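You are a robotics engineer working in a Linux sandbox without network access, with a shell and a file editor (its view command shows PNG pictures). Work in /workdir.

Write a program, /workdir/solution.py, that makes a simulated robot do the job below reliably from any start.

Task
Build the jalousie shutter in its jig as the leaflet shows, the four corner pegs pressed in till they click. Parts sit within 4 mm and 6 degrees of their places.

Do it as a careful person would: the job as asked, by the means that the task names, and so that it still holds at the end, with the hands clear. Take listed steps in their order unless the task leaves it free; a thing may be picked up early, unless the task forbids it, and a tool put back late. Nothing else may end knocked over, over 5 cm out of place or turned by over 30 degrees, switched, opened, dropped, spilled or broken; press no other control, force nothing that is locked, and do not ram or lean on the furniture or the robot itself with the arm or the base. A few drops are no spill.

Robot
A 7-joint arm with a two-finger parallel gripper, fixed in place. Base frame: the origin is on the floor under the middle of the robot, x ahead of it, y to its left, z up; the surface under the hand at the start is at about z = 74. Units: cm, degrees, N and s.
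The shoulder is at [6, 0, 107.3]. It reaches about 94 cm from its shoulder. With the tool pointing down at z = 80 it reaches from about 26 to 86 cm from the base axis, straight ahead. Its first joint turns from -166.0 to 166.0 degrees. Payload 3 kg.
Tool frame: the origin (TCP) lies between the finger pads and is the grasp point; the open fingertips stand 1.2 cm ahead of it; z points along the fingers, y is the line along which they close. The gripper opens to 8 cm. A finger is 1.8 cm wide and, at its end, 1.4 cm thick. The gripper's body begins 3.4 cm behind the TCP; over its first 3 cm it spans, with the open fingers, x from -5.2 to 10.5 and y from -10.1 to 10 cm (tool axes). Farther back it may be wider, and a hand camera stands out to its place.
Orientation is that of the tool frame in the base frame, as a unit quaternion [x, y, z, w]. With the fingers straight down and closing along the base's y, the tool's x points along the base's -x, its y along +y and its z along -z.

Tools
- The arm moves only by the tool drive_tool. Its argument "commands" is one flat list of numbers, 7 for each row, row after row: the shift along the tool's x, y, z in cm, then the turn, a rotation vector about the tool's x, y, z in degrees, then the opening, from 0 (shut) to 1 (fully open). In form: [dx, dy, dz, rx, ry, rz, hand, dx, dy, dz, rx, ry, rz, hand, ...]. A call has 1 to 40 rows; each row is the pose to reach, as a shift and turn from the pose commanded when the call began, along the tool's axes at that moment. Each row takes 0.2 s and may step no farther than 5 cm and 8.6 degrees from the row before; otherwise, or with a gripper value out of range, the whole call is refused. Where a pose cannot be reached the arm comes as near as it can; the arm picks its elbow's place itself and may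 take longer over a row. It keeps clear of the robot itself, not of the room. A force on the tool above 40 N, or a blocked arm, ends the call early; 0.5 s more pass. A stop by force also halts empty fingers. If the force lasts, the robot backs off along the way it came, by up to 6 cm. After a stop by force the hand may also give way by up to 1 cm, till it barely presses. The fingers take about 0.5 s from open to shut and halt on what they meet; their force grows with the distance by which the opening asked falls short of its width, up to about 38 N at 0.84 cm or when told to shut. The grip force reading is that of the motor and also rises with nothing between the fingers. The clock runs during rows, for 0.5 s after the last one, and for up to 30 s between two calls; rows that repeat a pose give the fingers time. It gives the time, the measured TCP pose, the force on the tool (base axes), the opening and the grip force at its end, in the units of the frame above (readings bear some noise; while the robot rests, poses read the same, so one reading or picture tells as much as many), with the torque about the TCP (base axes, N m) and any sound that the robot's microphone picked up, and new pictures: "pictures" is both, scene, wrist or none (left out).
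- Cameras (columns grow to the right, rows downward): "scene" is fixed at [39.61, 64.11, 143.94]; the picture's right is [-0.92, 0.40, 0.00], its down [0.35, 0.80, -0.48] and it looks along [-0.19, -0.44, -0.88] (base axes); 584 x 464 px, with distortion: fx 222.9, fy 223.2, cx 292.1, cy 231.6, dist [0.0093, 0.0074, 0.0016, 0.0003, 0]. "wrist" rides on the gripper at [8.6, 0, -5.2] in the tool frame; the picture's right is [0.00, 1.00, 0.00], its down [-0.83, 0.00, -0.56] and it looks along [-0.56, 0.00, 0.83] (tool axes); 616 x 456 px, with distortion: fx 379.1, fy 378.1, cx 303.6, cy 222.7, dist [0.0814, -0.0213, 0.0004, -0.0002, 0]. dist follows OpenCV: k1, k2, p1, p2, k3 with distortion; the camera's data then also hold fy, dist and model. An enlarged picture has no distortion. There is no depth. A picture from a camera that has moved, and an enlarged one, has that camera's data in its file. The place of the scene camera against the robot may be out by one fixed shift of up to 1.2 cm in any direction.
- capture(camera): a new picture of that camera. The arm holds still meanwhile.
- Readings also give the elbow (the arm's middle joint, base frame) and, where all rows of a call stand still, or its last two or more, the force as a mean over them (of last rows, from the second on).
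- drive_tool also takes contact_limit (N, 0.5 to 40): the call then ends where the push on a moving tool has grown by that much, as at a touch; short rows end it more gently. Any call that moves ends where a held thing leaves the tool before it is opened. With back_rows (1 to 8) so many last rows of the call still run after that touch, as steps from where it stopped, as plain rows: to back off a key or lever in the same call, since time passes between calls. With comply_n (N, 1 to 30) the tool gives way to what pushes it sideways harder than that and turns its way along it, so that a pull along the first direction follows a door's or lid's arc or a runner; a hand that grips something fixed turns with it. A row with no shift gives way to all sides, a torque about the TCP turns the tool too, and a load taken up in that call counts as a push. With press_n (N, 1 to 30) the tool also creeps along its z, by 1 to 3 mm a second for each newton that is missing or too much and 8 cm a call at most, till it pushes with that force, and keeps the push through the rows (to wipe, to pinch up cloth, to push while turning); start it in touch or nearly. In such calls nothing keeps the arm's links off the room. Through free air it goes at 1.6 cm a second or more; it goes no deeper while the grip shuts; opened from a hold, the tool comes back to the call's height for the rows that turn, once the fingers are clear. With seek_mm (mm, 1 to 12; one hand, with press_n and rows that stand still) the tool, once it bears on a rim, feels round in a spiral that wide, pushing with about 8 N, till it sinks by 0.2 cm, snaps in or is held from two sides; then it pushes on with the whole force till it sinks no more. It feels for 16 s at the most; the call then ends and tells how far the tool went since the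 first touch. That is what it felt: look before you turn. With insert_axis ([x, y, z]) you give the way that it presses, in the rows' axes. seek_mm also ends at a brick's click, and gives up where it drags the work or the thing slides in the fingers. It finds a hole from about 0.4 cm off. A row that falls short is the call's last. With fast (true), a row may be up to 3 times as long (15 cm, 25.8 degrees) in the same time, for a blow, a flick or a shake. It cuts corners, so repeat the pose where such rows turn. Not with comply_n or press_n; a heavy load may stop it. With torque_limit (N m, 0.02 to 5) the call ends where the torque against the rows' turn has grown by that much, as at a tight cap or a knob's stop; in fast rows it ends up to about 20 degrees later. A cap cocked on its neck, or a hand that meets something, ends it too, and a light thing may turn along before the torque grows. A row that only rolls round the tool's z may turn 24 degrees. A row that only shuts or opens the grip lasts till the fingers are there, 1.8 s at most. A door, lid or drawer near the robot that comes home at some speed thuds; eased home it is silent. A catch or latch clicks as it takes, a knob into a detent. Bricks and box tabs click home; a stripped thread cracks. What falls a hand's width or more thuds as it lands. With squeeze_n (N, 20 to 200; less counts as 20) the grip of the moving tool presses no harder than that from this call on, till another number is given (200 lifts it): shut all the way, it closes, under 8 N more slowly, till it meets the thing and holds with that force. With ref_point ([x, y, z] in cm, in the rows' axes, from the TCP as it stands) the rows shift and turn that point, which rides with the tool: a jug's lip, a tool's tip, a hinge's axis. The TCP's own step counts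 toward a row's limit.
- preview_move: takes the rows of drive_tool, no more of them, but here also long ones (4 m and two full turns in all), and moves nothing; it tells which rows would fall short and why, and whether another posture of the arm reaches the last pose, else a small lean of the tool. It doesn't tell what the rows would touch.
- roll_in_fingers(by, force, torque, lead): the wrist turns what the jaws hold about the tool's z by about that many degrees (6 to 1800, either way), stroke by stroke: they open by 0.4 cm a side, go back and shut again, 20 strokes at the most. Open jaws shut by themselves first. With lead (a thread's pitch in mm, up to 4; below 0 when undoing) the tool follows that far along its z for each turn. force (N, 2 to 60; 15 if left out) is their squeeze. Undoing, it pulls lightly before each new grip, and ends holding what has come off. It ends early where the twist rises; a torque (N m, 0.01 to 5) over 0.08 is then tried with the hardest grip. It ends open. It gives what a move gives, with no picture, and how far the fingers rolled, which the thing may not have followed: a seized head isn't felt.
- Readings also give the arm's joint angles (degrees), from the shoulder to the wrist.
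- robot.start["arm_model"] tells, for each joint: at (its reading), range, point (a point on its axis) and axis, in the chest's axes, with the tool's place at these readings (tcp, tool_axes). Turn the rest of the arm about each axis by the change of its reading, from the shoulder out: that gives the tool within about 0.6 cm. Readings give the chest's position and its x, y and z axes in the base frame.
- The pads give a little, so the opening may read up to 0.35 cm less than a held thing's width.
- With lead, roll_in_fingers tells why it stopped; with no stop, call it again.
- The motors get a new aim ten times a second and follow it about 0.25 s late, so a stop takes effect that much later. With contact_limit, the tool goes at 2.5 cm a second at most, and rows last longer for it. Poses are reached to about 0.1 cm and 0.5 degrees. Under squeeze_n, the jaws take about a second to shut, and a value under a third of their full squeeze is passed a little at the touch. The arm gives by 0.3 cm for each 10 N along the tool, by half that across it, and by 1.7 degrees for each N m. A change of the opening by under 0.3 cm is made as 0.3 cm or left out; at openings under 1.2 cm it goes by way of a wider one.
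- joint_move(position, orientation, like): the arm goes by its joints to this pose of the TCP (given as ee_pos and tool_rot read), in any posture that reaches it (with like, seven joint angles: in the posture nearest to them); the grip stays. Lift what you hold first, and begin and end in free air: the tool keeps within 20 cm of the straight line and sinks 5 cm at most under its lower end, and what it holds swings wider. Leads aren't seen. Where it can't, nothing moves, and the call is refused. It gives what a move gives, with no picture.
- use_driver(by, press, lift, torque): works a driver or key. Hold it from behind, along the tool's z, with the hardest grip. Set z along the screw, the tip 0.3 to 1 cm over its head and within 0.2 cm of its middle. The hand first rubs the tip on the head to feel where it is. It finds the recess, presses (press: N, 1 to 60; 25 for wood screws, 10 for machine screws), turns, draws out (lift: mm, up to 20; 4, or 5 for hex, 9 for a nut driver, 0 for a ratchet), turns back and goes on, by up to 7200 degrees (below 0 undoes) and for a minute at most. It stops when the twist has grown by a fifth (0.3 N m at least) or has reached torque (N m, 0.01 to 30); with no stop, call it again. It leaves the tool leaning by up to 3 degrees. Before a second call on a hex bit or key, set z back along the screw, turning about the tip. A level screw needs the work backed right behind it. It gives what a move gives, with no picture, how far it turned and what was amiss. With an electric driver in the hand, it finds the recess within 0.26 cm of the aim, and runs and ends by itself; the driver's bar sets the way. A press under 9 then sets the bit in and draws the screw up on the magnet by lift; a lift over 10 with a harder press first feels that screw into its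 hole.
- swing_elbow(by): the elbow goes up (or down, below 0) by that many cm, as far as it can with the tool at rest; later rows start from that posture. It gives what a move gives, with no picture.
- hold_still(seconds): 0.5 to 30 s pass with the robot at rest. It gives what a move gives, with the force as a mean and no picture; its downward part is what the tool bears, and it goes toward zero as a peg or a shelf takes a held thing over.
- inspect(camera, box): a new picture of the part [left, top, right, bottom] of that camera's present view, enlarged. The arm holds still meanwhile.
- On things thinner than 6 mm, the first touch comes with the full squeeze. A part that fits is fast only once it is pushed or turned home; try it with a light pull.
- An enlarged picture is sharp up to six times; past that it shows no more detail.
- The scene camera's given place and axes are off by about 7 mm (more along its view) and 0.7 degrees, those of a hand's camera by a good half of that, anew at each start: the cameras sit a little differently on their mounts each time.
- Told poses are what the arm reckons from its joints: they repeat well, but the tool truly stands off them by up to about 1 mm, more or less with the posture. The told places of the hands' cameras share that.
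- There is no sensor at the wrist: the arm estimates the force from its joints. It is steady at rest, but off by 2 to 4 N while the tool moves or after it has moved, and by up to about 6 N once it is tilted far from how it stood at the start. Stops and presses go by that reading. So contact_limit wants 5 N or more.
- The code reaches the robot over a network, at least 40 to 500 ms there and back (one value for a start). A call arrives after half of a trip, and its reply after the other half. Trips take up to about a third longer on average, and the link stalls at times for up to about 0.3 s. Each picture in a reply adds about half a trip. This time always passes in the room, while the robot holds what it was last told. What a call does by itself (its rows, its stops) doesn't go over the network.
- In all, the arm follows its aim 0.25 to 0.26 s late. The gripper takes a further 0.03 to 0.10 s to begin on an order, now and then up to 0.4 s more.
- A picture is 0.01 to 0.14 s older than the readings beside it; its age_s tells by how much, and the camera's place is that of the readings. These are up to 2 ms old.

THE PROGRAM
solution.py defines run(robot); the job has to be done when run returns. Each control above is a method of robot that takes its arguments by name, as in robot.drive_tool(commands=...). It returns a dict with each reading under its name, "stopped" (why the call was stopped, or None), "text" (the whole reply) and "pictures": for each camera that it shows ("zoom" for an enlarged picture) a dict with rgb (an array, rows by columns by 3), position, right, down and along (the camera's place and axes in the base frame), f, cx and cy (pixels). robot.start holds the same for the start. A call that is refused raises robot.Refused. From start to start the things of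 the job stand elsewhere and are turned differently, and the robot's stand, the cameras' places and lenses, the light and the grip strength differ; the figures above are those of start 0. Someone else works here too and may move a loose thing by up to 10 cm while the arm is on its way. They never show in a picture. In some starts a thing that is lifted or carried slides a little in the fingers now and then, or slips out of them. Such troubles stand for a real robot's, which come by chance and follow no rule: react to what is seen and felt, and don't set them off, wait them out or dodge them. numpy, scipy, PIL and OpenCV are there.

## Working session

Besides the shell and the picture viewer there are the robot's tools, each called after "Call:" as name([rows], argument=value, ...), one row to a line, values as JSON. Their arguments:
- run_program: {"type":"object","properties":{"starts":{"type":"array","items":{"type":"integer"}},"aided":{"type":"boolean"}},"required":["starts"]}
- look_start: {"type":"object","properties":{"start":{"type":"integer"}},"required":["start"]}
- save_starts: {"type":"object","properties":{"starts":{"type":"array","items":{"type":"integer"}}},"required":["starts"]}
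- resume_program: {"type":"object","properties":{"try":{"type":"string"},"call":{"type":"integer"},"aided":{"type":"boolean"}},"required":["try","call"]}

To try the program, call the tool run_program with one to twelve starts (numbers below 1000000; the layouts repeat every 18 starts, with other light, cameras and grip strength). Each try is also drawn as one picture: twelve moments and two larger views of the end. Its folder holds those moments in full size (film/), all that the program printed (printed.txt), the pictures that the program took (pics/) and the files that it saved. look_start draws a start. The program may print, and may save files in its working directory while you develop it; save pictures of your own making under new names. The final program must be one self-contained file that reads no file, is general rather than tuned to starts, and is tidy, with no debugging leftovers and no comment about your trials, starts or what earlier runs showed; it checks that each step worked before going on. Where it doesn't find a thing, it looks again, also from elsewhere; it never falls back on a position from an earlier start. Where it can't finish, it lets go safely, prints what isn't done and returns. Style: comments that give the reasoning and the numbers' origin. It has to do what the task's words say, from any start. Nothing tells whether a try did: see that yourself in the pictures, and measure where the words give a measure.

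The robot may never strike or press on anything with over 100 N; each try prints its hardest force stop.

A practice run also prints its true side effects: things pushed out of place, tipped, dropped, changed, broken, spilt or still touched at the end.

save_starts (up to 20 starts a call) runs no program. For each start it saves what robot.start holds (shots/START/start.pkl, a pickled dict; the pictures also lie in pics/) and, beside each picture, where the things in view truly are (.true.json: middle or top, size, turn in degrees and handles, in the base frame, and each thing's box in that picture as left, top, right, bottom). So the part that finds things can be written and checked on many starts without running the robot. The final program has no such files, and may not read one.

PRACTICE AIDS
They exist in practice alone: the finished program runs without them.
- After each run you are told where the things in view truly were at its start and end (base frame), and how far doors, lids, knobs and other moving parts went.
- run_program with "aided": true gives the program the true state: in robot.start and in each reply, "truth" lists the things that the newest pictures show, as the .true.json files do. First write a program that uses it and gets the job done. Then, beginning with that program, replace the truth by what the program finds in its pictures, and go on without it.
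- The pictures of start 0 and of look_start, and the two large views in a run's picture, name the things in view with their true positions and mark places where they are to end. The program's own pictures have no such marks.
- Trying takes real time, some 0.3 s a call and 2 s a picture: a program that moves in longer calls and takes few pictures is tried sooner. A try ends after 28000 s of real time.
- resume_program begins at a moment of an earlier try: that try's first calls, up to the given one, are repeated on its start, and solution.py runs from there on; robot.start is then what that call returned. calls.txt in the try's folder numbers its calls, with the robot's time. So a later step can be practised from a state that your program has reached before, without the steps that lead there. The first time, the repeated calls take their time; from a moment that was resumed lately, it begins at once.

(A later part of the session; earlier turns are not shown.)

```bash
cd /workdir; cat src/c_arm.py src/d_job.py
```

```text
# ---------------------------------------------------------------------------------------------
# The arm
# ---------------------------------------------------------------------------------------------

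FULL_OPENING = 8.0
FINGERTIP = 1.2                          # ahead of the TCP
CAMERA = shift(8.6, 0.0, -5.2) @ turn(y=-34.37) @ turn(z=90)     # as given, in the tool's frame


def facing_down(heading=0.0, lean=0.0):
    """The tool's attitude with the camera looking toward heading and the fingers leaning that way."""
    return turn(z=heading) @ turn(y=180 - lean)


def tilt_and_heading(pose):
    """Splits the tool's attitude into a turn about the vertical and then a tilt about a level axis."""
    axis = np.cross(-Z, pose[:3, 2])
    tilt = axis / (norm(axis) + 1e-12) * np.degrees(np.arctan2(norm(axis), -pose[2, 2]))
    return tilt, bearing(-(turn(*-tilt) @ pose)[:3, 0])


def hand_points(opening):
    """Points on the fingers and on the underside of the hand, in the tool's frame."""
    # A finger is 1.4 thick at its end, 1.8 at the top of its pad, and flares to 2.6.
    backs = [(np.interp(-z, (-1.2, 0.8, 2.4), (1.4, 1.8, 2.6)), z) for z in np.linspace(1.2, -2.4, 10)]
    fingers = [(x, side * (opening / 2 + y), z) for x in (-0.9, 0, 0.9) for side in (-1, 1)
               for y, z in ((0, 1.2), (0.7, 1.2), *backs)]
    body = [(x, y, -3.45) for x in (-2, 0, 2) for y in np.linspace(-9.4, 9.4, 39)]
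    corners = [(x, y, z) for x in (-2, 0, 2) for y in (-10.1, 10.1) for z in np.arange(-4.3, -9, -0.5)]
    brackets = [(x, y, z) for x, z in ((-5.2, -4.4), (9.9, -4.9)) for y in np.linspace(-3, 3, 7)]
    return np.array(fingers + body + corners + brackets)


def clearance(tool, opening, things):
    """How near the hand comes to any of the things."""
    points = apply(tool, hand_points(opening))
    return min(thing.distance(points).min() for thing in things)


def way_out(tool):
    """The steepest way up that stays between the pads."""
    way = Z - tool[2, 1] * tool[:3, 1]
    return way / norm(way)


class Mishap(Exception):
    """A step went wrong and may be tried again."""


class Arm:
    def __init__(self, robot):
        self.robot, self.reply = robot, robot.start
        self.shoulder = np.add(robot.start['chest position'], (6.0, 0.0, 0.0))
        self.aim, self.asked = self.pose, FULL_OPENING
        self.load = None                 # the held part, in the tool's frame
        self.let_go = None               # the part that last left the fingers, where it did so
        self.mount = np.eye(4)           # the hand camera's true pose against its told one
        self.camera_shifts = []

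    @property
    def pose(self):
        pose = shift(*self.reply['ee_pos'])
        pose[:3, :3] = Rotation.from_quat(self.reply['tool_rot']).as_matrix()
        return pose

    def twist(self, pose):
        """About what the last joint reads at this pose; its range is -209 to 119."""
        return wrap(bearing(pose[:3, 3] - self.shoulder) - tilt_and_heading(pose)[1], -225)

    def strain(self, pose):
        """Grows as the wrist nears its limits at this pose, with the elbow on top; endless out of reach."""
        # By the arm's model the last joint lies 20.7 behind the TCP and 8.8 beside the wrist's centre, and the
        # elbow is 39.3 from that and 32.7 from the shoulder. The given reach puts these 28 to 71.5 apart.
        flange = pose[:3, 3] - 20.7 * pose[:3, 2] - self.shoulder
        out, up = norm(flange[:2]) - 8.8, flange[2]
        stretch = np.hypot(out, up)
        if not (28 < stretch < 71.5 and -190 < self.twist(pose) < 106):
            return np.inf
        pitch = np.degrees(np.arctan2(out, up) + np.arccos((stretch ** 2 + 39.3 ** 2 - 32.7 ** 2) / (2 * 39.3 * stretch))) + 12
        hand = (turn(y=-pitch) @ turn(z=-bearing(flange)) @ pose)[:3, :3]        # against the forearm, which is z
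        fifth, sixth = bearing(hand[:, 2]), np.degrees(np.arccos(hand[2, 2]))
        seventh = wrap(bearing(-hand[2] * (1, -1, 0)), self.twist(pose) - 180)
        # A straight wrist flips over at the least sideways move.
        excess = max(0, abs(seventh + 42) - 148, abs(fifth) - 90, 3 * (10 - sixth), 36 * (stretch - 69))
        return abs(seventh + 30) / 60 + excess / 6

    def reaches(self, pose):
        return self.strain(pose) < 8

    def drive(self, poses, **options):
        """Runs through the poses, one a row. Tells whether it got there without a stop."""
        rows = [np.r_[offset(self.aim, pose), self.asked / FULL_OPENING] for pose in poses]
        try:
            self.reply = self.robot.drive_tool(commands=np.ravel(rows).tolist(), **options)
        except self.robot.Refused as refusal:
            raise Mishap(f'the arm refused a move ({refusal})') from refusal
        log_call(self, poses[-1], options)  #DBG
        # Rows count from the commanded pose, which isn't told. It is tracked, and pulled toward the
        # noisier reading a little at a time; after a stop only the reading is left.
        miss = offset(poses[-1], self.pose)
        followed = not self.reply['stopped'] and norm(miss[:3]) < 0.2 and norm(miss[3:]) < 0.8
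        self.aim = poses[-1] @ from_six(0.3 * miss) if followed else self.pose
        if self.load and (self.reply['opening'] < 0.15 or 'left the tool' in (self.reply['stopped'] or '')):
            self.unload()
            raise Mishap(f'a {self.let_go.shape.name} slipped out of the fingers')
        return not self.reply['stopped'] and norm(miss[:3]) < 1.0 and norm(miss[3:]) < 2.0

    def path(self, start, end, step):
        """Rows from start to end that ease in and out and turn the way the last joint allows."""
        first, last = (np.r_[tilt_and_heading(pose)[0], bearing(pose[:3, 3] - self.shoulder) - self.twist(pose)]
                       for pose in (start, end))
        count = int(1.3 * max(norm(end[:3, 3] - start[:3, 3]) / step, norm(last - first) / 7.5)) + 1
        poses = []
        for k in range(1, count + 1):
            share = k / count - 0.3 * np.sin(2 * np.pi * k / count) / (2 * np.pi)
            attitude = first + share * (last - first)
            pose = turn(*attitude[:3]) @ facing_down(attitude[3])
            pose[:3, 3] = start[:3, 3] + share * (end[:3, 3] - start[:3, 3])
            poses.append(pose)
        return poses

    def move(self, *stations, step=4.0, picture=False, exact=False, **options):
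        """Goes straight from station to station, with a row's rest at each as the arm lags."""
        poses = []
        for start, end in zip((self.aim, *stations), stations):
            poses += self.path(start, end, step) + [end]
        if exact:
            # The arm drops the last 0.7 mm and 0.35 degrees of a move that fades out, so end briskly.
            poses[-1:] = [raised(stations[-1], 0.3) @ turn(z=1.5)] * 2 + [stations[-1]] * 2
        if picture:
            poses.append(stations[-1])
        while poses:
            # A call holds 40 rows, and its turns are only unambiguous up to half a turn.
            count = next((k for k, pose in enumerate(poses[:40]) if norm(offset(self.aim, pose)[3:]) > 160), 40)
            rows, poses = poses[:count], poses[count:]
            if not self.drive(rows, **options, **({'pictures': 'wrist'} if picture and not poses else {})):
                return False
        return True

    def over(self, pose, floor):
        """The pose, raised as far as it takes to keep the hand and its load above floor."""
        points = np.vstack([hand_points(self.asked)] + ([self.load.corners] if self.load else []))
        return raised(pose, max(0.0, floor - apply(pose, points)[:, 2].min()))

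    def travel(self, goal, floor, *vias, **options):
        """Goes to the goal by way of the vias, keeping above floor except for straight up and down."""
        stations = [self.over(pose, floor) for pose in (self.aim, *vias, goal)]
        up, down = (station[2, 3] > pose[2, 3] + 0.1 for station, pose in ((stations[0], self.aim), (stations[-1], goal)))
        if not self.move(*stations[1 - up:len(stations) - 1 + down], goal, **options):
            raise Mishap('the arm did not get to where it was sent')

    def feel(self, goal, limit=8.0):
        """Creeps to the goal till something is touched. Gives how far short of it the tool stands."""
        way = goal[:3, 3] - self.aim[:3, 3]
        short = np.inf
        # The force reading wanders by 2 to 4 while the arm moves, so a touch counts once it comes again.
        for _ in range(3):
            arrived = self.move(goal, step=0.5, contact_limit=limit)
            before, short = short, (goal[:3, 3] - self.pose[:3, 3]) @ way / norm(way)
            if arrived or not 0.15 < short < before - 0.15:
                break
        return short

    def straighten(self, floor):
        """Puts the elbow back on top; it wanders aside over many moves, and that costs reach."""
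        if abs(self.reply['joint angles'][2]) < 30:
            return
        # On a move by the joints the tool may sink by 5, and the ends of its load by more.
        goal = self.over(self.aim, floor + (10 if self.load else 5))
        if goal[2, 3] > self.aim[2, 3]:
            self.move(goal)
        if goal[2, 3] < self.pose[2, 3] + 3:
            angles, twist = self.reply['joint angles'], np.clip(self.twist(goal), -170, 80)
            like = [bearing(goal[:3, 3] - self.shoulder), 20, 0, angles[3], 0, 60, twist]
            with contextlib.suppress(self.robot.Refused):
                self.reply = self.robot.joint_move(position=goal[:3, 3].tolist(), like=like,
                                                   orientation=Rotation.from_matrix(facing_down(like[0] - twist)[:3, :3]).as_quat().tolist())
                log_call(self, self.aim, {'swing': 1})  #DBG
                self.aim = self.pose

    def set_opening(self, opening):
        self.unload()
        self.asked = opening
        self.drive([self.aim] * 2)
        return self.reply['opening']

    def unload(self):
        if self.load:
            self.load, self.let_go = None, Thing(self.load.shape, self.pose @ self.load.pose)

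    def withdraw(self, distance, **options):
        self.move(shift(*(distance * way_out(self.aim))) @ self.aim, step=1.5, **options)

    def press(self, poses, force, way=-Z, **options):
        """Runs through the poses while it bears this way with this force."""
        self.drive(poses, press_n=force, insert_axis=(way @ self.aim[:3, :3]).tolist(), **options)

    def view(self):
        """The hand camera's picture of this moment."""
        pictures = self.reply.get('pictures') or {}
        if 'wrist' not in pictures:
            pictures = self.robot.capture(camera='wrist')['pictures']
        picture = pictures['wrist']
        # The camera's told place is steadier than the tool's reading, but has one shift against it.
        self.camera_shifts.append(picture['position'] - (self.pose @ CAMERA)[:3, 3])
        view = View({**picture, 'position': picture['position'] - np.median(self.camera_shifts, axis=0)}, self.mount)
        view.tool, view.opening = view.told @ inv(CAMERA), self.reply['opening']
        if norm(self.aim - view.tool) < 0.2:
            self.aim = self.aim @ from_six(0.6 * offset(self.aim, view.tool))
        return view


# ---------------------------------------------------------------------------------------------
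# The bench: what lies where
# ---------------------------------------------------------------------------------------------

TABLE = 74.0
TALLEST = 6.2            # over the table: the pegs in their block, and the tallest thing at the start
SURE = 0.7               # true finds have a quality of about 0.9 and more, false ones under 0.65
LIKELY = 0.55            # enough for a thing that is expected at that very place
HOLDERS = {SLAT: 'rack', PEG: 'block'}


class Bench:
    def __init__(self, arm):
        self.arm, self.table = arm, TABLE
        self.jig, self.built, self.loose = None, [], []
        self.emptied = []        # holders with nothing left in them
        self.lost = []           # things as they were last seen, to be sought there
        self.seats = {SLAT: list(RACK_SEATS), PEG: list(BLOCK_SEATS)}       # the holders' filled ones
        self.area = None         # the sides of an outline within which there is surely table

    @property
    def fixed(self):
        return [self.jig, *self.built]

    @property
    def top(self):
        return max([self.table + TALLEST] + [thing.corners[:, 2].max() for thing in self.loose])

    def besides(self, *things):
        return [thing for thing in self.fixed + self.loose + self.emptied if thing not in things]

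    def obstacles(self, *things):
        """All but these things, and the table; it is set 0.2 low, as the fingertips may come nearer to it."""
        slab = Shape('table', None, [box((-99, 99), (-99, 99), (-9, -PLATE - 0.2))], None, [])
        return self.besides(*things) + [Thing(slab, self.jig.pose)]

    def known(self, name):
        return [thing for thing in self.loose if thing.shape.name == name]

    def placed(self, name):
        return [thing for thing in self.built if thing.shape.name == name]

    def unseen(self, kind):
        """How many parts of this kind aren't accounted for."""
        return KIT[kind] - len(self.placed(kind.name) + self.known(kind.name) + self.seats.get(kind, []))

    def left_in(self, holder, part):
        """The holder's filled seats, but for this part's."""
        return [seat for seat in self.seats[part.shape] if norm((holder.pose @ seat - part.pose)[:3, 3]) > 1]

    def lose(self, thing):
        self.loose.remove(thing)
        self.lost.append(thing)

    # -- Looking ---------------------------------------------------------------------------

    def look(self, pose):
        self.arm.asked = FULL_OPENING
        self.arm.travel(pose, self.top + 2.3, picture=True)
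        view = self.arm.view()
        self.arm.straighten(self.top)
        return view

    def look_at(self, point, distance, headings, leans=range(-25, 35, 5)):
        """Looks at a point of the jig's frame, as steeply as the arm can; headings are the jig's too."""
        for lean, heading in itertools.product(leans, headings):
            pose = self.jig.pose @ facing_down(heading, lean)
            pose[:3, 3] = apply(self.jig.pose, point) - pose[:3, :3] @ apply(CAMERA, distance * Z)
            if self.arm.reaches(pose):
                return self.look(pose)
        return self.look(self.arm.aim)

    def spot_jig(self):
        """Finds the jig in the scene picture, and makes sure of it with the hand camera. Gives that view."""
        robot, first, rest = self.arm.robot, self.arm.aim, shift(z=TABLE + PLATE)
        for swing in (0, -35, 35, -70):
            # Swung aside, the arm hides something else, and the hand camera sees another part of the table.
            views = [self.look(turn(z=swing) @ first)] if swing else []
            views.append(View((robot.capture(camera='scene') if swing else robot.start)['pictures']['scene']))
            for _, pose in itertools.chain(*(search(view, JIG, rest, (0, 0), 95, step=1.5, count=3)[:2] for view in views)):
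                away = pose[:2, 1] @ (pose[:2, 3] - self.arm.shoulder[:2]) > 0
                self.jig = Thing(JIG, at_height(pose @ turn(z=180 * (not away)), TABLE + PLATE))
                view = self.look_at((0, 0, 0), 36, [90])
                for _, pose in search(view, JIG, rest, self.jig.pose[:3, 3], 4, step=0.7, count=2):
                    # Till the camera is calibrated, the jig may seem up to 1.5 higher or lower than it is.
                    pose = best_nearby(view, JIG, pose, (*[span(1.5, 0.3)] * 3, [0], [0], span(2, 1)), 0.15)
                    pose = refine([view], JIG, pose, [1, 1, 1, 1, 1, 3])
                    dbg('spot', round(quality(view, JIG, pose), 2), loud=quality(view, JIG, pose) < 0.75)  #DBG
                    if quality(view, JIG, pose) > LIKELY:
                        yaw = bearing(self.jig.pose[:3, 0])
                        yaw += wrap(2 * (bearing(pose[:3, 0]) - yaw)) / 2
                        self.jig.pose = shift(*pose[:2, 3], TABLE + PLATE) @ turn(z=yaw)
                        return view
        raise Mishap('the jig is not to be seen')

    def explore(self):
        """Finds the jig, calibrates the hand camera on it and looks for the parts on either side."""
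        self.arm.mount = np.eye(4)
        views = [self.spot_jig(), self.look_at((30, 0, 0), 42, [80]), self.look_at((0, -3, 0), 35, [90], [15, 5])]
        views += [self.look(self.jig.pose @ shift(0, -4, 24) @ facing_down(heading)) for heading in (60, 160, 260)]
        views.append(self.look_at((-29, 0, 0), 44, [270]))
        self.arm.mount, self.jig.pose = calibrate(views, self.jig.pose)
        dbg('mount', offset(np.eye(4), self.arm.mount), 'jig', xyy(self.jig.pose))  #DBG
        if np.median([quality(view, JIG, self.jig.pose) for view in views]) < LIKELY:
            raise Mishap('the views of the jig do not agree')
        self.table = self.jig.pose[2, 3] - PLATE
        for view in (views[1], views[6], views[0], views[5]):
            view.pose, view.tool = view.told @ self.arm.mount, view.told @ inv(CAMERA)
            self.survey(view)
        self.area = ConvexHull(np.vstack([thing.corners[:, :2] for thing in self.besides()])).equations

    def track(self, thing, view, others, least=SURE):
        """Fits the thing anew near its last place, and tells whether it is there."""
        pose = refine([view], thing.shape, thing.pose, level_spread(thing.pose, 0.5, 0.1), others,
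                      (0.4, 0.3, 0.2, 0.1, 0.05, 0, 0))
        score = quality(view, thing.shape, pose, others)
        dbg('track', thing.shape.name, offset(thing.pose, pose), round(score, 2))  #DBG
        if score > least:
            thing.pose = pose
        return score > least

    def survey(self, view, kinds=(RAIL, STILE, STRIP)):
        """Forgets the loose things that this view shows to be gone, and looks for missing ones that stand on the table."""
        for thing in list(self.loose):
            others = self.besides(thing)
            if shown(view, thing.shape, thing.pose, others) > 0.8 and not self.track(thing, view, others):
                self.loose.remove(thing)
        wanted = [(holder_shape(kind, seats), 0.0, 1 - len(self.known(HOLDERS[kind])))
                  for kind, seats in self.seats.items() if seats]
        wanted += [(kind, kind.size[2] / 2, self.unseen(kind)) for kind in kinds]
        for shape, rest, count in wanted:
            if count < 1:
                continue
            # A holder that is partly empty differs from itself turned round.
            turns = 180 if shape in KIT or np.allclose(shape.corners.mean(0)[:2], 0) else 360
            hits = search(view, shape, shift(z=self.table + rest), self.jig.pose[:3, 3], 75, turns=turns, others=self.besides())
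            dbg('search', shape.name, [(round(q, 2), xyy(inv(self.jig.pose) @ p).round(1).tolist()) for q, p in hits if q > 0.5])  #DBG
            for score, pose in hits:
                thing, others = Thing(shape, pose), self.besides()
                if count and score > SURE and shown(view, shape, pose, others) > 0.8 and not overlaps(thing, others):
                    thing = slotted(thing, [view]) if shape is STILE else thing
                    if thing:
                        self.loose.append(thing)
                        count -= 1
        show('survey', view, self.loose)  #DBG

    def look_around(self, pose):
        self.survey(self.look_at((inv(self.jig.pose) @ pose)[:3, 3] * (1, 1, 0), 44, [90, 270]))

    def find_fallen(self, kind, near):
        """Looks from three sides for a part that may lie anyhow, and on anything, near this pose."""
        point = (inv(self.jig.pose) @ near)[:3, 3] * (1, 1, 0)
        # The hand stays on the side of the jig's near edge, away from the leaflet and the walls.
        heading = bearing(point - (0, -30, 0))
        views = [self.look_at(point, 38, [heading, heading + 180])]
        self.survey(views[0], ())
        for side in (-1, 1):
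            views.append(self.look_at(point, 33, heading + side * np.array([60, 45, 30]), range(-10, 35, 5)))
        score, pose = hunt(views, kind, at_height(near, self.table)[:3, 3], self.besides())
        dbg('hunt', kind.name, round(score, 2), None if pose is None else offset(self.jig.pose, pose), loud=True)  #DBG
        for view in views: show('hunt', view, self.besides() + [Thing(kind, pose)] * (pose is not None))  #DBG
        if score < LIKELY:
            return
        part = Thing(kind, pose)
        if kind in (SLAT, STRIP) and pose[2, 2] < 0:
            part.pose = pose @ turn(x=180)
        if kind is STILE and not part.roll():
            part = slotted(part, views)
        if part:
            self.loose.append(part)

    def find(self, name, kind):
        """The loose things of this name, one at least; kind is it, or stands in it."""
        places = [self.jig.pose @ shift(x, y) for x, y in itertools.product((0, 24, -24, 44, -44), (-12, 8))]
        for place in places:
            if not self.known(name):
                self.look_around(place)
        if not self.known(name) and name != kind.name:
            # The holder isn't filled as it should be, so its parts are sought one by one.
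            self.seats[kind] = []
            raise Mishap(f'the {name} is not to be seen')
        for place in places:
            if not self.known(name):
                self.find_fallen(kind, place)
        if not self.known(name):
            raise Mishap(f'no {name} is to be seen')
        return self.known(name)

    def seek(self, kind):
        """Looks for the parts of this kind, and for holders, where they were lost or let go."""
        self.lost += [self.arm.let_go] * bool(self.arm.let_go)
        self.arm.let_go = None
        while self.lost:
            thing = self.lost[-1]
            if kind not in HOLDERS or thing.shape.name in HOLDERS.values():
                self.look_around(thing.pose)
            if self.unseen(kind):
                self.find_fallen(kind, thing.pose)
            self.lost.pop()

    # -- Free room -------------------------------------------------------------------------

    def borne(self, frames, length):
        """Which of the jig's frames have the table, or at its height the plate, under this length along their x."""
        ends = apply_each(frames, np.array([-X, X]) * length / 2)
        middle = ends.mean(1)
        on_plate = (abs(middle[:, :2]) < (12, 7.5)).all(1)
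        on_table = (apply(self.jig.pose, 0.8 * ends + 0.2 * middle[:, None])[..., :2] @ self.area[:, :2].T + self.area[:, 2] < 0).all((1, 2))
        # The leaflet stands behind the jig, from y = 14 on.
        return np.where(middle[:, 2] < -PLATE / 2, on_table, on_plate) & (ends[..., 1].max(1) < 12.5)

    def room(self, frames, points, part):
        """For each frame, how near its points come to anything but the part."""
        points = apply_each(self.jig.pose @ frames, points).reshape(-1, 3)
        return np.min([thing.distance(points) for thing in self.besides(part)], axis=0).reshape(len(frames), -1).min(1)
```

```bash
cd /workdir; cat src/e_hands.py
```

```text
# ---------------------------------------------------------------------------------------------
# Taking, carrying and setting down
# ---------------------------------------------------------------------------------------------

class Grip:
    """How a kind of part is taken; in each list the best value comes first.

    offsets: from its middle toward the camera, which bring its far end into the picture.
    bites: how far the fingertips reach down from its top. plays: between each pad and the part.
    spread: how far it may sit off the planned place in the fingers, along its own axes.
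    proof: how much better the picture has to fit before it is believed to have turned in them.
    """

    def __init__(self, offsets, bites, plays, spread, proof=0.08):
        self.offsets, self.bites, self.plays, self.spread, self.proof = offsets, bites, plays, spread, proof


LONG = (0.2, 0.1, 0.3, 0.3, 2.0, 0.3)
GRIPS = {'rail': Grip((2.5, 3.5, 4.5, 1.5, 5.5, 0), (2.0, 1.3, 0.9), (0.5, 0.25), LONG),
         'stile': Grip((0, 1, -1, 2, -2, 3.5, 5, 7, 9, 11), (2.0, 1.3, 0.9), (0.5, 0.25), LONG),
         'cover strip': Grip((9, 10, 11, 8, 6.5, 5, 3, 1, 12.5), (0.85,), (0.5, 0.25), LONG),
         'slat': Grip((2, 3, 4, 5, 1, 0, 6), (1.85, 1.2), (0.2,), (0.05, 0.1, 0.15, 0.3, 1.0, 0.3)),
         # By its shank, with the head just over the pads. Their groove keeps it in line.
         'peg': Grip((0,), (3.3,), (0.8, 0.55), (0.05, 0.1, 0.15, 0.3, 0.3, 0.01), 0.25)}
ROOM = 0.3               # clearance that the hand should keep
CLOSE_FIT = (0.15, 0.1, 0.05, 0.02, 0.0, 0.0)


def fingertips_at(pose, heading=0.0, lean=0.0):
    """The tool over the pose's origin, with the lowest corner of its fingertips level with it."""
    height = FINGERTIP * np.cos(np.radians(lean)) + 0.9 * np.sin(np.radians(abs(lean)))
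    return pose @ shift(z=height) @ facing_down(heading, lean)


def grasps(part):
    """The ways to take the part as it lies: cost, the tool's pose in its frame, width and play."""
    grip, roll, (width, height) = GRIPS[part.shape.name], part.roll(), part.section()
    if part.shape is PEG and part.pose[2, 2] < 0.7:
        # A lying peg is taken with the fingers leaning toward its tip as far as the camera allows.
        frame = turn(z=bearing(part.pose[2, :3])) @ turn(y=90) @ turn(z=180)
        for lean, along in itertools.product((-28, -24, -20), (0.1, -0.4)):
            yield lean + 28 - along, fingertips_at(frame @ shift(along, 0, -0.45), 0, lean), SHANK_WIDTH, 0.6
        return
    width, plays = (SHANK_WIDTH if part.shape is PEG else width), ((0.5, 0.25) if roll % 180 else grip.plays)
    # A peg is round, so it can be taken from any side, but the pads' groove wants it upright.
    yaws, leans = (range(0, 360, 15), [0]) if part.shape is PEG else ((0, 180), range(-24, 25, 4))
    for yaw, lean, (a, along), (b, bite), (c, play) in itertools.product(
            yaws, leans, *map(enumerate, (grip.offsets, grip.bites, plays))):
        spot = turn(x=roll) @ turn(z=yaw) @ shift(-along, 0, height / 2 - min(bite, height - 0.12))
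        yield a + 5 * b + 2 * c + max(lean / 4, -lean / 2), fingertips_at(spot, 0, lean), width, play


class Hands:
    def __init__(self, arm, bench):
        self.arm, self.bench = arm, bench
        self.origin = None       # the pose from which the load was taken
        self.settled = None      # where it should sit in the fingers, but for small errors
        self.blocked = []        # poses of the tool where the fingers didn't get round a part
        self.told = np.eye(4)    # from true poses to those that the arm has to be told hereabouts

    def tool_for(self, place):
        """The pose to tell the arm that brings the load to this place in the jig's frame."""
        return self.told @ self.bench.jig.pose @ place @ inv(self.arm.load.pose)

    def cost(self, tool, opening, others):
        """Grows where the hand is cramped or the wrist strained; endless where it can't go."""
        strain = self.arm.strain(tool)
        room = clearance(tool, opening, others) if strain < np.inf else -1.0
        tries = sum(norm(tool[:3, 3] - pose[:3, 3]) < 1.5 and abs(tool[:3, 1] @ pose[:3, 1]) > 0.93 for pose in self.blocked)
        if room < -0.1 or tries > 1:
            return np.inf
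        return 40 * max(0.0, ROOM - room) + strain + 10 * tries

    def plan(self, part, places, holder=None):
        """The least cost of bringing the part to one of the places, with its grasp, width, play and place."""
        others = self.bench.obstacles(holder or part)
        if holder:
            # The next slat doesn't count: it stands loosely, and leans away from the finger.
            others.append(Thing(holder_shape(part.shape, self.bench.left_in(holder, part) * (part.shape is PEG)), holder.pose))
        best = (np.inf,)
        for cost, grasp, width, play in sorted(grasps(part), key=lambda way: way[0]):
            if cost < best[0]:
                cost += self.cost(part.pose @ grasp, width + 2 * play, others)
            for place in places:
                if cost < best[0]:
                    total = cost + self.cost(self.bench.jig.pose @ place @ grasp, width + 2 * play, others)
                    best = (total, grasp, width, play, place) if total < best[0] else best
        return best

    def take(self, parts, places_for, holder=None):
        """Lifts the handiest of the parts, which may stand in a holder. Gives the place to bring it to."""
        arm, bench, name = self.arm, self.bench, parts[0].shape.name
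        part, (cost, *way) = min(((part, self.plan(part, places_for(part.shape), holder)) for part in parts),
                                 key=lambda pair: pair[1][0] + 0.3 * norm(pair[0].pose[:3, 3] - bench.jig.pose[:3, 3]))
        source = holder or part
        if not way:
            self.drag(source)
            raise Mishap(f'the fingers could not get at the {name}')
        grasp, width, play, place = way
        dbg('plan', name, round(cost, 1), 'grasp', grasp[:3, 3], 'lean', tilt_and_heading(grasp), way[1:3], loud=cost > 7)  #DBG
        if holder:
            seat, left = inv(holder.pose) @ part.pose, bench.left_in(holder, part)
            rest = [Thing(holder_shape(part.shape, left), holder.pose)]

        def backed_off(distance):
            return shift(*(distance * way_out(part.pose @ grasp))) @ part.pose @ grasp

        arm.asked = width + 2 * play
        distance = max(2.5, norm(arm.over(backed_off(0), bench.top + 0.6) - backed_off(0)))
        arm.travel(backed_off(distance), bench.top + 2.3, exact=True, picture=True)
        view = arm.view()
        there = bench.track(source, view, bench.besides(source), LIKELY)
        if there and holder:
            part.pose, rest[0].pose = holder.pose @ seat, holder.pose
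            there = bench.track(part, view, bench.besides(holder) + rest, LIKELY)
        show('close', view, [source])  #DBG
        if not there:
            bench.lose(source)
            raise Mishap(f'the {name} is no longer where it was')
        arm.move(backed_off(distance - 0.6), exact=True)
        if arm.feel(backed_off(0), 6.0) > 0.25 or not -0.4 < arm.set_opening(0.0) - width < 0.3:
            self.blocked.append(backed_off(0))
            arm.set_opening(width + 2 * play)
            arm.withdraw(distance)
            bench.lose(source)
            raise Mishap(f'the fingers did not get round the {name}')
        bench.loose.remove(source)
        if holder:
            bench.seats[part.shape] = left
            (bench.loose if left else bench.emptied).extend(rest)
        self.lift(part, grasp)
        return place

    def lift(self, part, grasp):
        """Lifts the part that has been gripped so; if need be, it is put back as it is given here."""
        arm = self.arm
        arm.load = Thing(part.shape, inv(grasp))
        self.origin, self.settled, self.told = part.pose, arm.load.pose, np.eye(4)
        arm.withdraw(max(3.0, norm(arm.over(arm.aim, self.floor()) - arm.aim)), picture=True)
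        self.in_hand(arm.view())

    def floor(self):
        """The load is carried above this height. Held off its middle, its far end may sink."""
        return self.bench.top + 1.5 + 0.2 * abs(inv(self.arm.load.pose)[0, 3])

    def in_hand(self, view):
        """Measures how the load sits in the fingers, and tells how well the picture bears that out."""
        load, others = self.arm.load, self.bench.fixed
        shape, grip = load.shape, GRIPS[load.shape.name]
        last, settled = view.tool @ load.pose, view.tool @ self.settled
        spread = np.array(grip.spread)[[0, 2, 1, 3, 5, 4] if abs(load.pose[1, 2]) > 0.7 else slice(6)]      # held on its side
        pose = refine([view], shape, last, spread, others, CLOSE_FIT, settled)
        score = sharpness(view, shape, pose, others)
        dbg('tight', offset(settled, pose), round(score, 2))  #DBG
        # Between flat pads a part can only sink or be pushed up, and turn about them.
        pads, up = view.tool.copy(), way_out(view.tool)
        pads[:3, 0], pads[:3, 2] = np.cross(pads[:3, 1], up), up
        for along, swing, proof in ((0, 0, 0.06), (0.1, 20, grip.proof)):
            if score + proof < 1:
                slides = (span(along, 0.1), [0], np.arange(-1.8, 0.65, 0.1), [0], span(swing, 0.5), [0])
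                slid = best_nearby(view, shape, last, slides, 0.05, others, pads)
                slid = refine([view], shape, slid, spread, others, CLOSE_FIT)
                dbg('slid', offset(pads, slid @ inv(settled) @ pads), round(score, 2), round(sharpness(view, shape, slid, others), 2), loud=sharpness(view, shape, slid, others) > score + proof)  #DBG
                if sharpness(view, shape, slid, others) > score + proof:
                    pose, score, self.settled = slid, sharpness(view, shape, slid, others), inv(view.tool) @ slid
        show('held', view, [Thing(shape, pose)])  #DBG
        if score < 0.55: dbg('in hand', shape.name, round(score, 2), _N[1], loud=True)  #DBG
        load.pose = inv(view.tool) @ pose
        return score

    def measure(self, doubt, least=0.0):
        """Measures the load and the work in one picture. Gives the view, and the load's place in the jig.

        doubt: how much of the arm's own error may have changed since the last time.
        """
        arm, bench = self.arm, self.bench
        view = arm.view()
        view.pose, view.tool = inv(self.told) @ view.pose, inv(self.told) @ view.tool
        score = self.in_hand(view)
        before = view.pose  #DBG
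        self.told = self.told @ register(view, bench.fixed, [Thing(arm.load.shape, view.tool @ arm.load.pose)], doubt=doubt)
        dbg('register', offset(before, view.pose))  #DBG
        show('hover', view, bench.fixed + [Thing(arm.load.shape, view.tool @ arm.load.pose)])  #DBG
        if score < least:
            raise Mishap(f'the {arm.load.shape.name} does not sit in the fingers as it should')
        return view, inv(bench.jig.pose) @ view.tool @ arm.load.pose

    def carry(self, place, least=0.4):
        """Brings the load over this place of the jig's frame."""
        arm, jig = self.arm, self.bench.jig.pose
        self.told = np.eye(4)
        goal = arm.over(self.tool_for(place), self.floor())
        # A long part is turned in front of the jig's middle, so that it swings clear of the leaflet.
        vias = [shift(*(-(place[1, 3] + 6) * jig[:3, 1])) @ goal] * int(arm.load.shape.size[0] > 30 and place[1, 3] > -5)
        arm.travel(goal, self.floor(), *vias, step=3.0, picture=True, exact=True)
        self.measure(1.0, least)

    def line_up(self, place):
        """Brings the load to this place, from just above, till a picture shows it there. Gives that view."""
        for _ in range(3):
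            self.arm.move(self.tool_for(place), step=1.5, exact=True, picture=True)
            view, seen = self.measure(0.5, 0.4)
            corners = self.arm.load.shape.corners
            dbg('line up', offset(place, seen))  #DBG
            if abs(apply(seen, corners) - apply(place, corners)).max() < 0.3:
                break
        return view

    def release(self, opening):
        self.arm.set_opening(opening)
        self.arm.withdraw(3.0)

    def lower(self, place):
        """Brings the load to this place, and down till it touches."""
        self.carry(place, 0.0)
        goal = self.tool_for(place)
        self.arm.move(raised(goal, 3.0), exact=True, contact_limit=10)
        self.arm.feel(raised(goal, -0.2), 6.0)

    def set_down(self, place):
        self.lower(place)
        self.release(self.arm.reply['opening'] + 1.0)

    def put_back(self):
        self.set_down(inv(self.bench.jig.pose) @ self.origin)

    def poke(self, point, headings, leans=range(0, 25, 4)):
        """The best pose with shut fingertips on this point; it and the headings are in the jig's frame."""
        jig, others = self.bench.jig.pose, self.bench.obstacles()
        poses = [(abs(lean), fingertips_at(jig @ shift(*point), heading, lean)) for heading in headings for lean in leans]
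        return min(poses, key=lambda way: way[0] + self.cost(raised(way[1], 0.5), 0.0, others))[1]

    # -- Parts that lie awkwardly ----------------------------------------------------------

    def touch(self, tool, above):
        """Comes down on this pose with shut fingers from so far above. Gives how far short it touched."""
        self.arm.asked = 0.0
        self.arm.travel(raised(tool, above), self.bench.top + 2.3, exact=True)
        return self.arm.feel(tool, 6.0)

    def scoop(self, slat, places):
        """Takes a slat that has fallen flat by its faces. Gives the one of the places to bring it to.

        It is lifted by its edges and laid like a seesaw on the posts at one end of the jig. With the
        hand leaning outward, one fingertip tips it onto the rail, and the other finger raises it.
        A site is a frame between the inner top edges of these posts, with x outward.
        """
        arm, jig, others = self.arm, self.bench.jig.pose, self.bench.obstacles(slat)
        grasp, lean, stages = fingertips_at(shift(-0.8)), 28, []
        for angle in (45, 45, 50, 56, 63, 72, 90):
            # At this angle to the pads, the slat has its raised edge on one, 1.9 up, and its face at the other's tip.
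            sin, cos = np.sin(np.radians(angle)), np.cos(np.radians(angle))
            grasped = (1.9 + 0.65 * cos) / sin
            opening = grasped * cos + 0.65 * sin if stages else 4.4
            tip = shift(-1.27, 0, FRAME - POST) @ turn(y=lean - angle) @ shift(3.8 - grasped, 0, 0.65) @ turn(y=angle)
            stages.append((opening, tip @ shift(opening / 2)))

        def cost(site, yaw, place):
            return self.cost(jig @ site @ stages[0][1] @ turn(z=yaw) @ grasp, 4.4, others) + self.cost(jig @ place @ grasp, 1.0, others)

        sites = [turn(z=yaw) @ shift(17.1, 0, POST) for yaw in (180, 0)]
        site, yaw, place = min(itertools.product(sites, (90, -90), places), key=lambda way: cost(*way))
        dbg('scoop', round(cost(site, yaw, place), 1), xyy(site), yaw, loud=True)  #DBG
        if cost(site, yaw, place) > 15:
            raise Mishap('there is no room to scoop up the slat')
        seesaw = site @ shift(0.6, 0, 0.3)
        self.set_down(self.take([slat], lambda shape: [seesaw @ turn(z=way) @ turn(x=-slat.roll()) for way in (90, -90)]))
        tools = [self.told @ jig @ site @ stage @ turn(z=yaw) @ grasp for _, stage in stages]
        arm.asked = stages[0][0]
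        arm.travel(raised(tools[0], 3.0), self.bench.top + 0.5, exact=True)
        if arm.feel(tools[0], 6.0) < 0.3:
            for tool, (arm.asked, _) in zip(tools, stages):
                arm.drive([tool] * 2)
                show('scoop', arm.view(), [])  #DBG
            if 0.3 < arm.set_opening(0.0) < 0.9:
                self.lift(Thing(SLAT, jig @ raised(seesaw, 1.6) @ turn(z=yaw)), raised(grasp, -0.4))
                return place
        self.release(stages[0][0])
        raise Mishap('the fingers did not get round the slat')

    def drag(self, thing):
        """Slides a thing that the fingers can't get at into the open, with the shut fingertips on its top."""
        arm, bench, jig, length = self.arm, self.bench, self.bench.jig.pose, thing.shape.size[0]
        if thing.shape.name not in GRIPS or thing.shape is PEG:
            return bench.lose(thing)
        (width, height), frame = thing.section(), inv(jig) @ thing.pose @ turn(x=thing.roll())
        outline = np.array(list(itertools.product(np.linspace(-0.5, 0.5, 25) * length, (-width / 2, width / 2), [0])))
        flanks = np.array([(x, side * (width / 2 + 1), 0.1) for x in (-2, 0, 2) for side in (-1, 1)])

        def merit(step):
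            frames = np.array([shift(*(share * step)) @ frame for share in (0.25, 0.5, 0.75, 1)])
            free = bench.room(frames, outline, thing).min() > -0.1 and bench.borne(frames[-1:] @ shift(z=-height / 2), length)[0]
            remote = max(0.0, norm((jig @ frames[-1])[:2, 3] - arm.shoulder[:2]) - 72)
            return 5 * free + min(2.0, bench.room(frames[-1:], flanks, thing)[0]) - 0.1 * norm(step) - 0.3 * remote

        step = max((turn(z=angle)[:3, 0] * distance for angle in range(0, 360, 15) for distance in (2, 3.5, 5, 8)), key=merit)
        heading = bearing(frame[:3, 0])
        spots = [apply(frame, (x, 0, height / 2)) for x in sorted(np.linspace(-0.38, 0.38, 9) * length, key=abs)]
        tools = [self.poke(spot, (heading, heading + 180)) for spot in spots]
        tool = next((tool for tool in tools if self.cost(raised(tool, 0.5), 0.0, bench.obstacles()) < 8), None)
        bench.lose(thing)
        dbg('drag', thing.shape.name, xyy(frame), step, merit(step), tool is not None, loud=True)  #DBG
        if tool is not None and 0.15 < self.touch(raised(tool, -0.5), 2.0) < 0.8:
            shares = np.r_[np.zeros(10), np.linspace(0, 1, int(norm(step) / 0.3)), 1, 1]
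            arm.press([shift(*(share * jig[:3, :3] @ step)) @ arm.aim for share in shares], 15.0)
        arm.withdraw(3.0)

    def stand_up(self, part):
        """Rolls a long part that lies on its side or back by a quarter turn toward its feet.

        It is set on its edge, tilted past its balance, and let go. Over the table the hand is too wide
        to tilt so far, so this is done across the top of a rail or stile. A site is a frame under
        that edge, with x the way that the part rolls; the hand leans that way too.
        """
        arm, bench, jig = self.arm, self.bench, self.bench.jig.pose
        (width, height), length = part.section(), part.shape.size[0]
        if part.shape.name == 'stile' and part.roll() != 180:
            # At 21 degrees to the jig its body fits between the rails, and it rolls on its laps' inner edges.
            edge, sites = 0.0, [turn(z=yaw) @ shift(-1.2, 0, FRAME) for yaw in (69, 111, -69, -111)]
        else:
            edge, sites = width / 2, [inv(jig) @ thing.pose @ turn(z=yaw) @ shift(x, 0, FRAME / 2)
                                      for thing in bench.besides(part) if thing.shape.name in ('rail', 'stile') and thing.pose[2, 2] > 0.999
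                                      for yaw in (0, 180) for x in np.arange(5, thing.shape.size[0] - 7, 3) - thing.shape.size[0] / 2]
        outline = np.array(list(itertools.product(np.linspace(-1, height + 1, 5), np.linspace(-0.5, 0.5, 25) * length, [0.6])))
        tilt = max(30.0, np.degrees(np.arctan2(edge, height / 2)) + 7)
        places = [site @ turn(y=tilt) @ shift(-edge, 0, height / 2) @ turn(z=yaw) @ turn(x=-part.roll())
                  for site in sites if site[1, 3] + 20 * site[1, 0] < 20 and bench.room(site[None], outline, part)[0] > 0.45 for yaw in (90, -90)]
        # Of a part on its side, the top has to trail, and so rises as it rolls.
        places = [place for place in places if place[2, 2] > 0 or part.roll() == 180 or part.shape is STRIP]
        place = self.take([part], lambda shape: places)
        dbg('stand up', part.shape.name, part.roll(), round(tilt), len(places), xyy(place), loud=True)  #DBG
        self.lower(place)
        show('roll', arm.view(), [])  #DBG
        arm.unload()
        # The part sinks with the lower finger, which draws away from under it.
        start, ahead = arm.aim, way_out(arm.aim) * (1, 1, 0) / np.sin(np.radians(tilt))
        for share in np.linspace(0.2, 1, 5):
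            arm.asked = width + 4 * share
            arm.drive([shift(*(share * ahead)) @ start] * 2)
            show('roll', arm.view(), [])  #DBG
        arm.withdraw(5.0)
```

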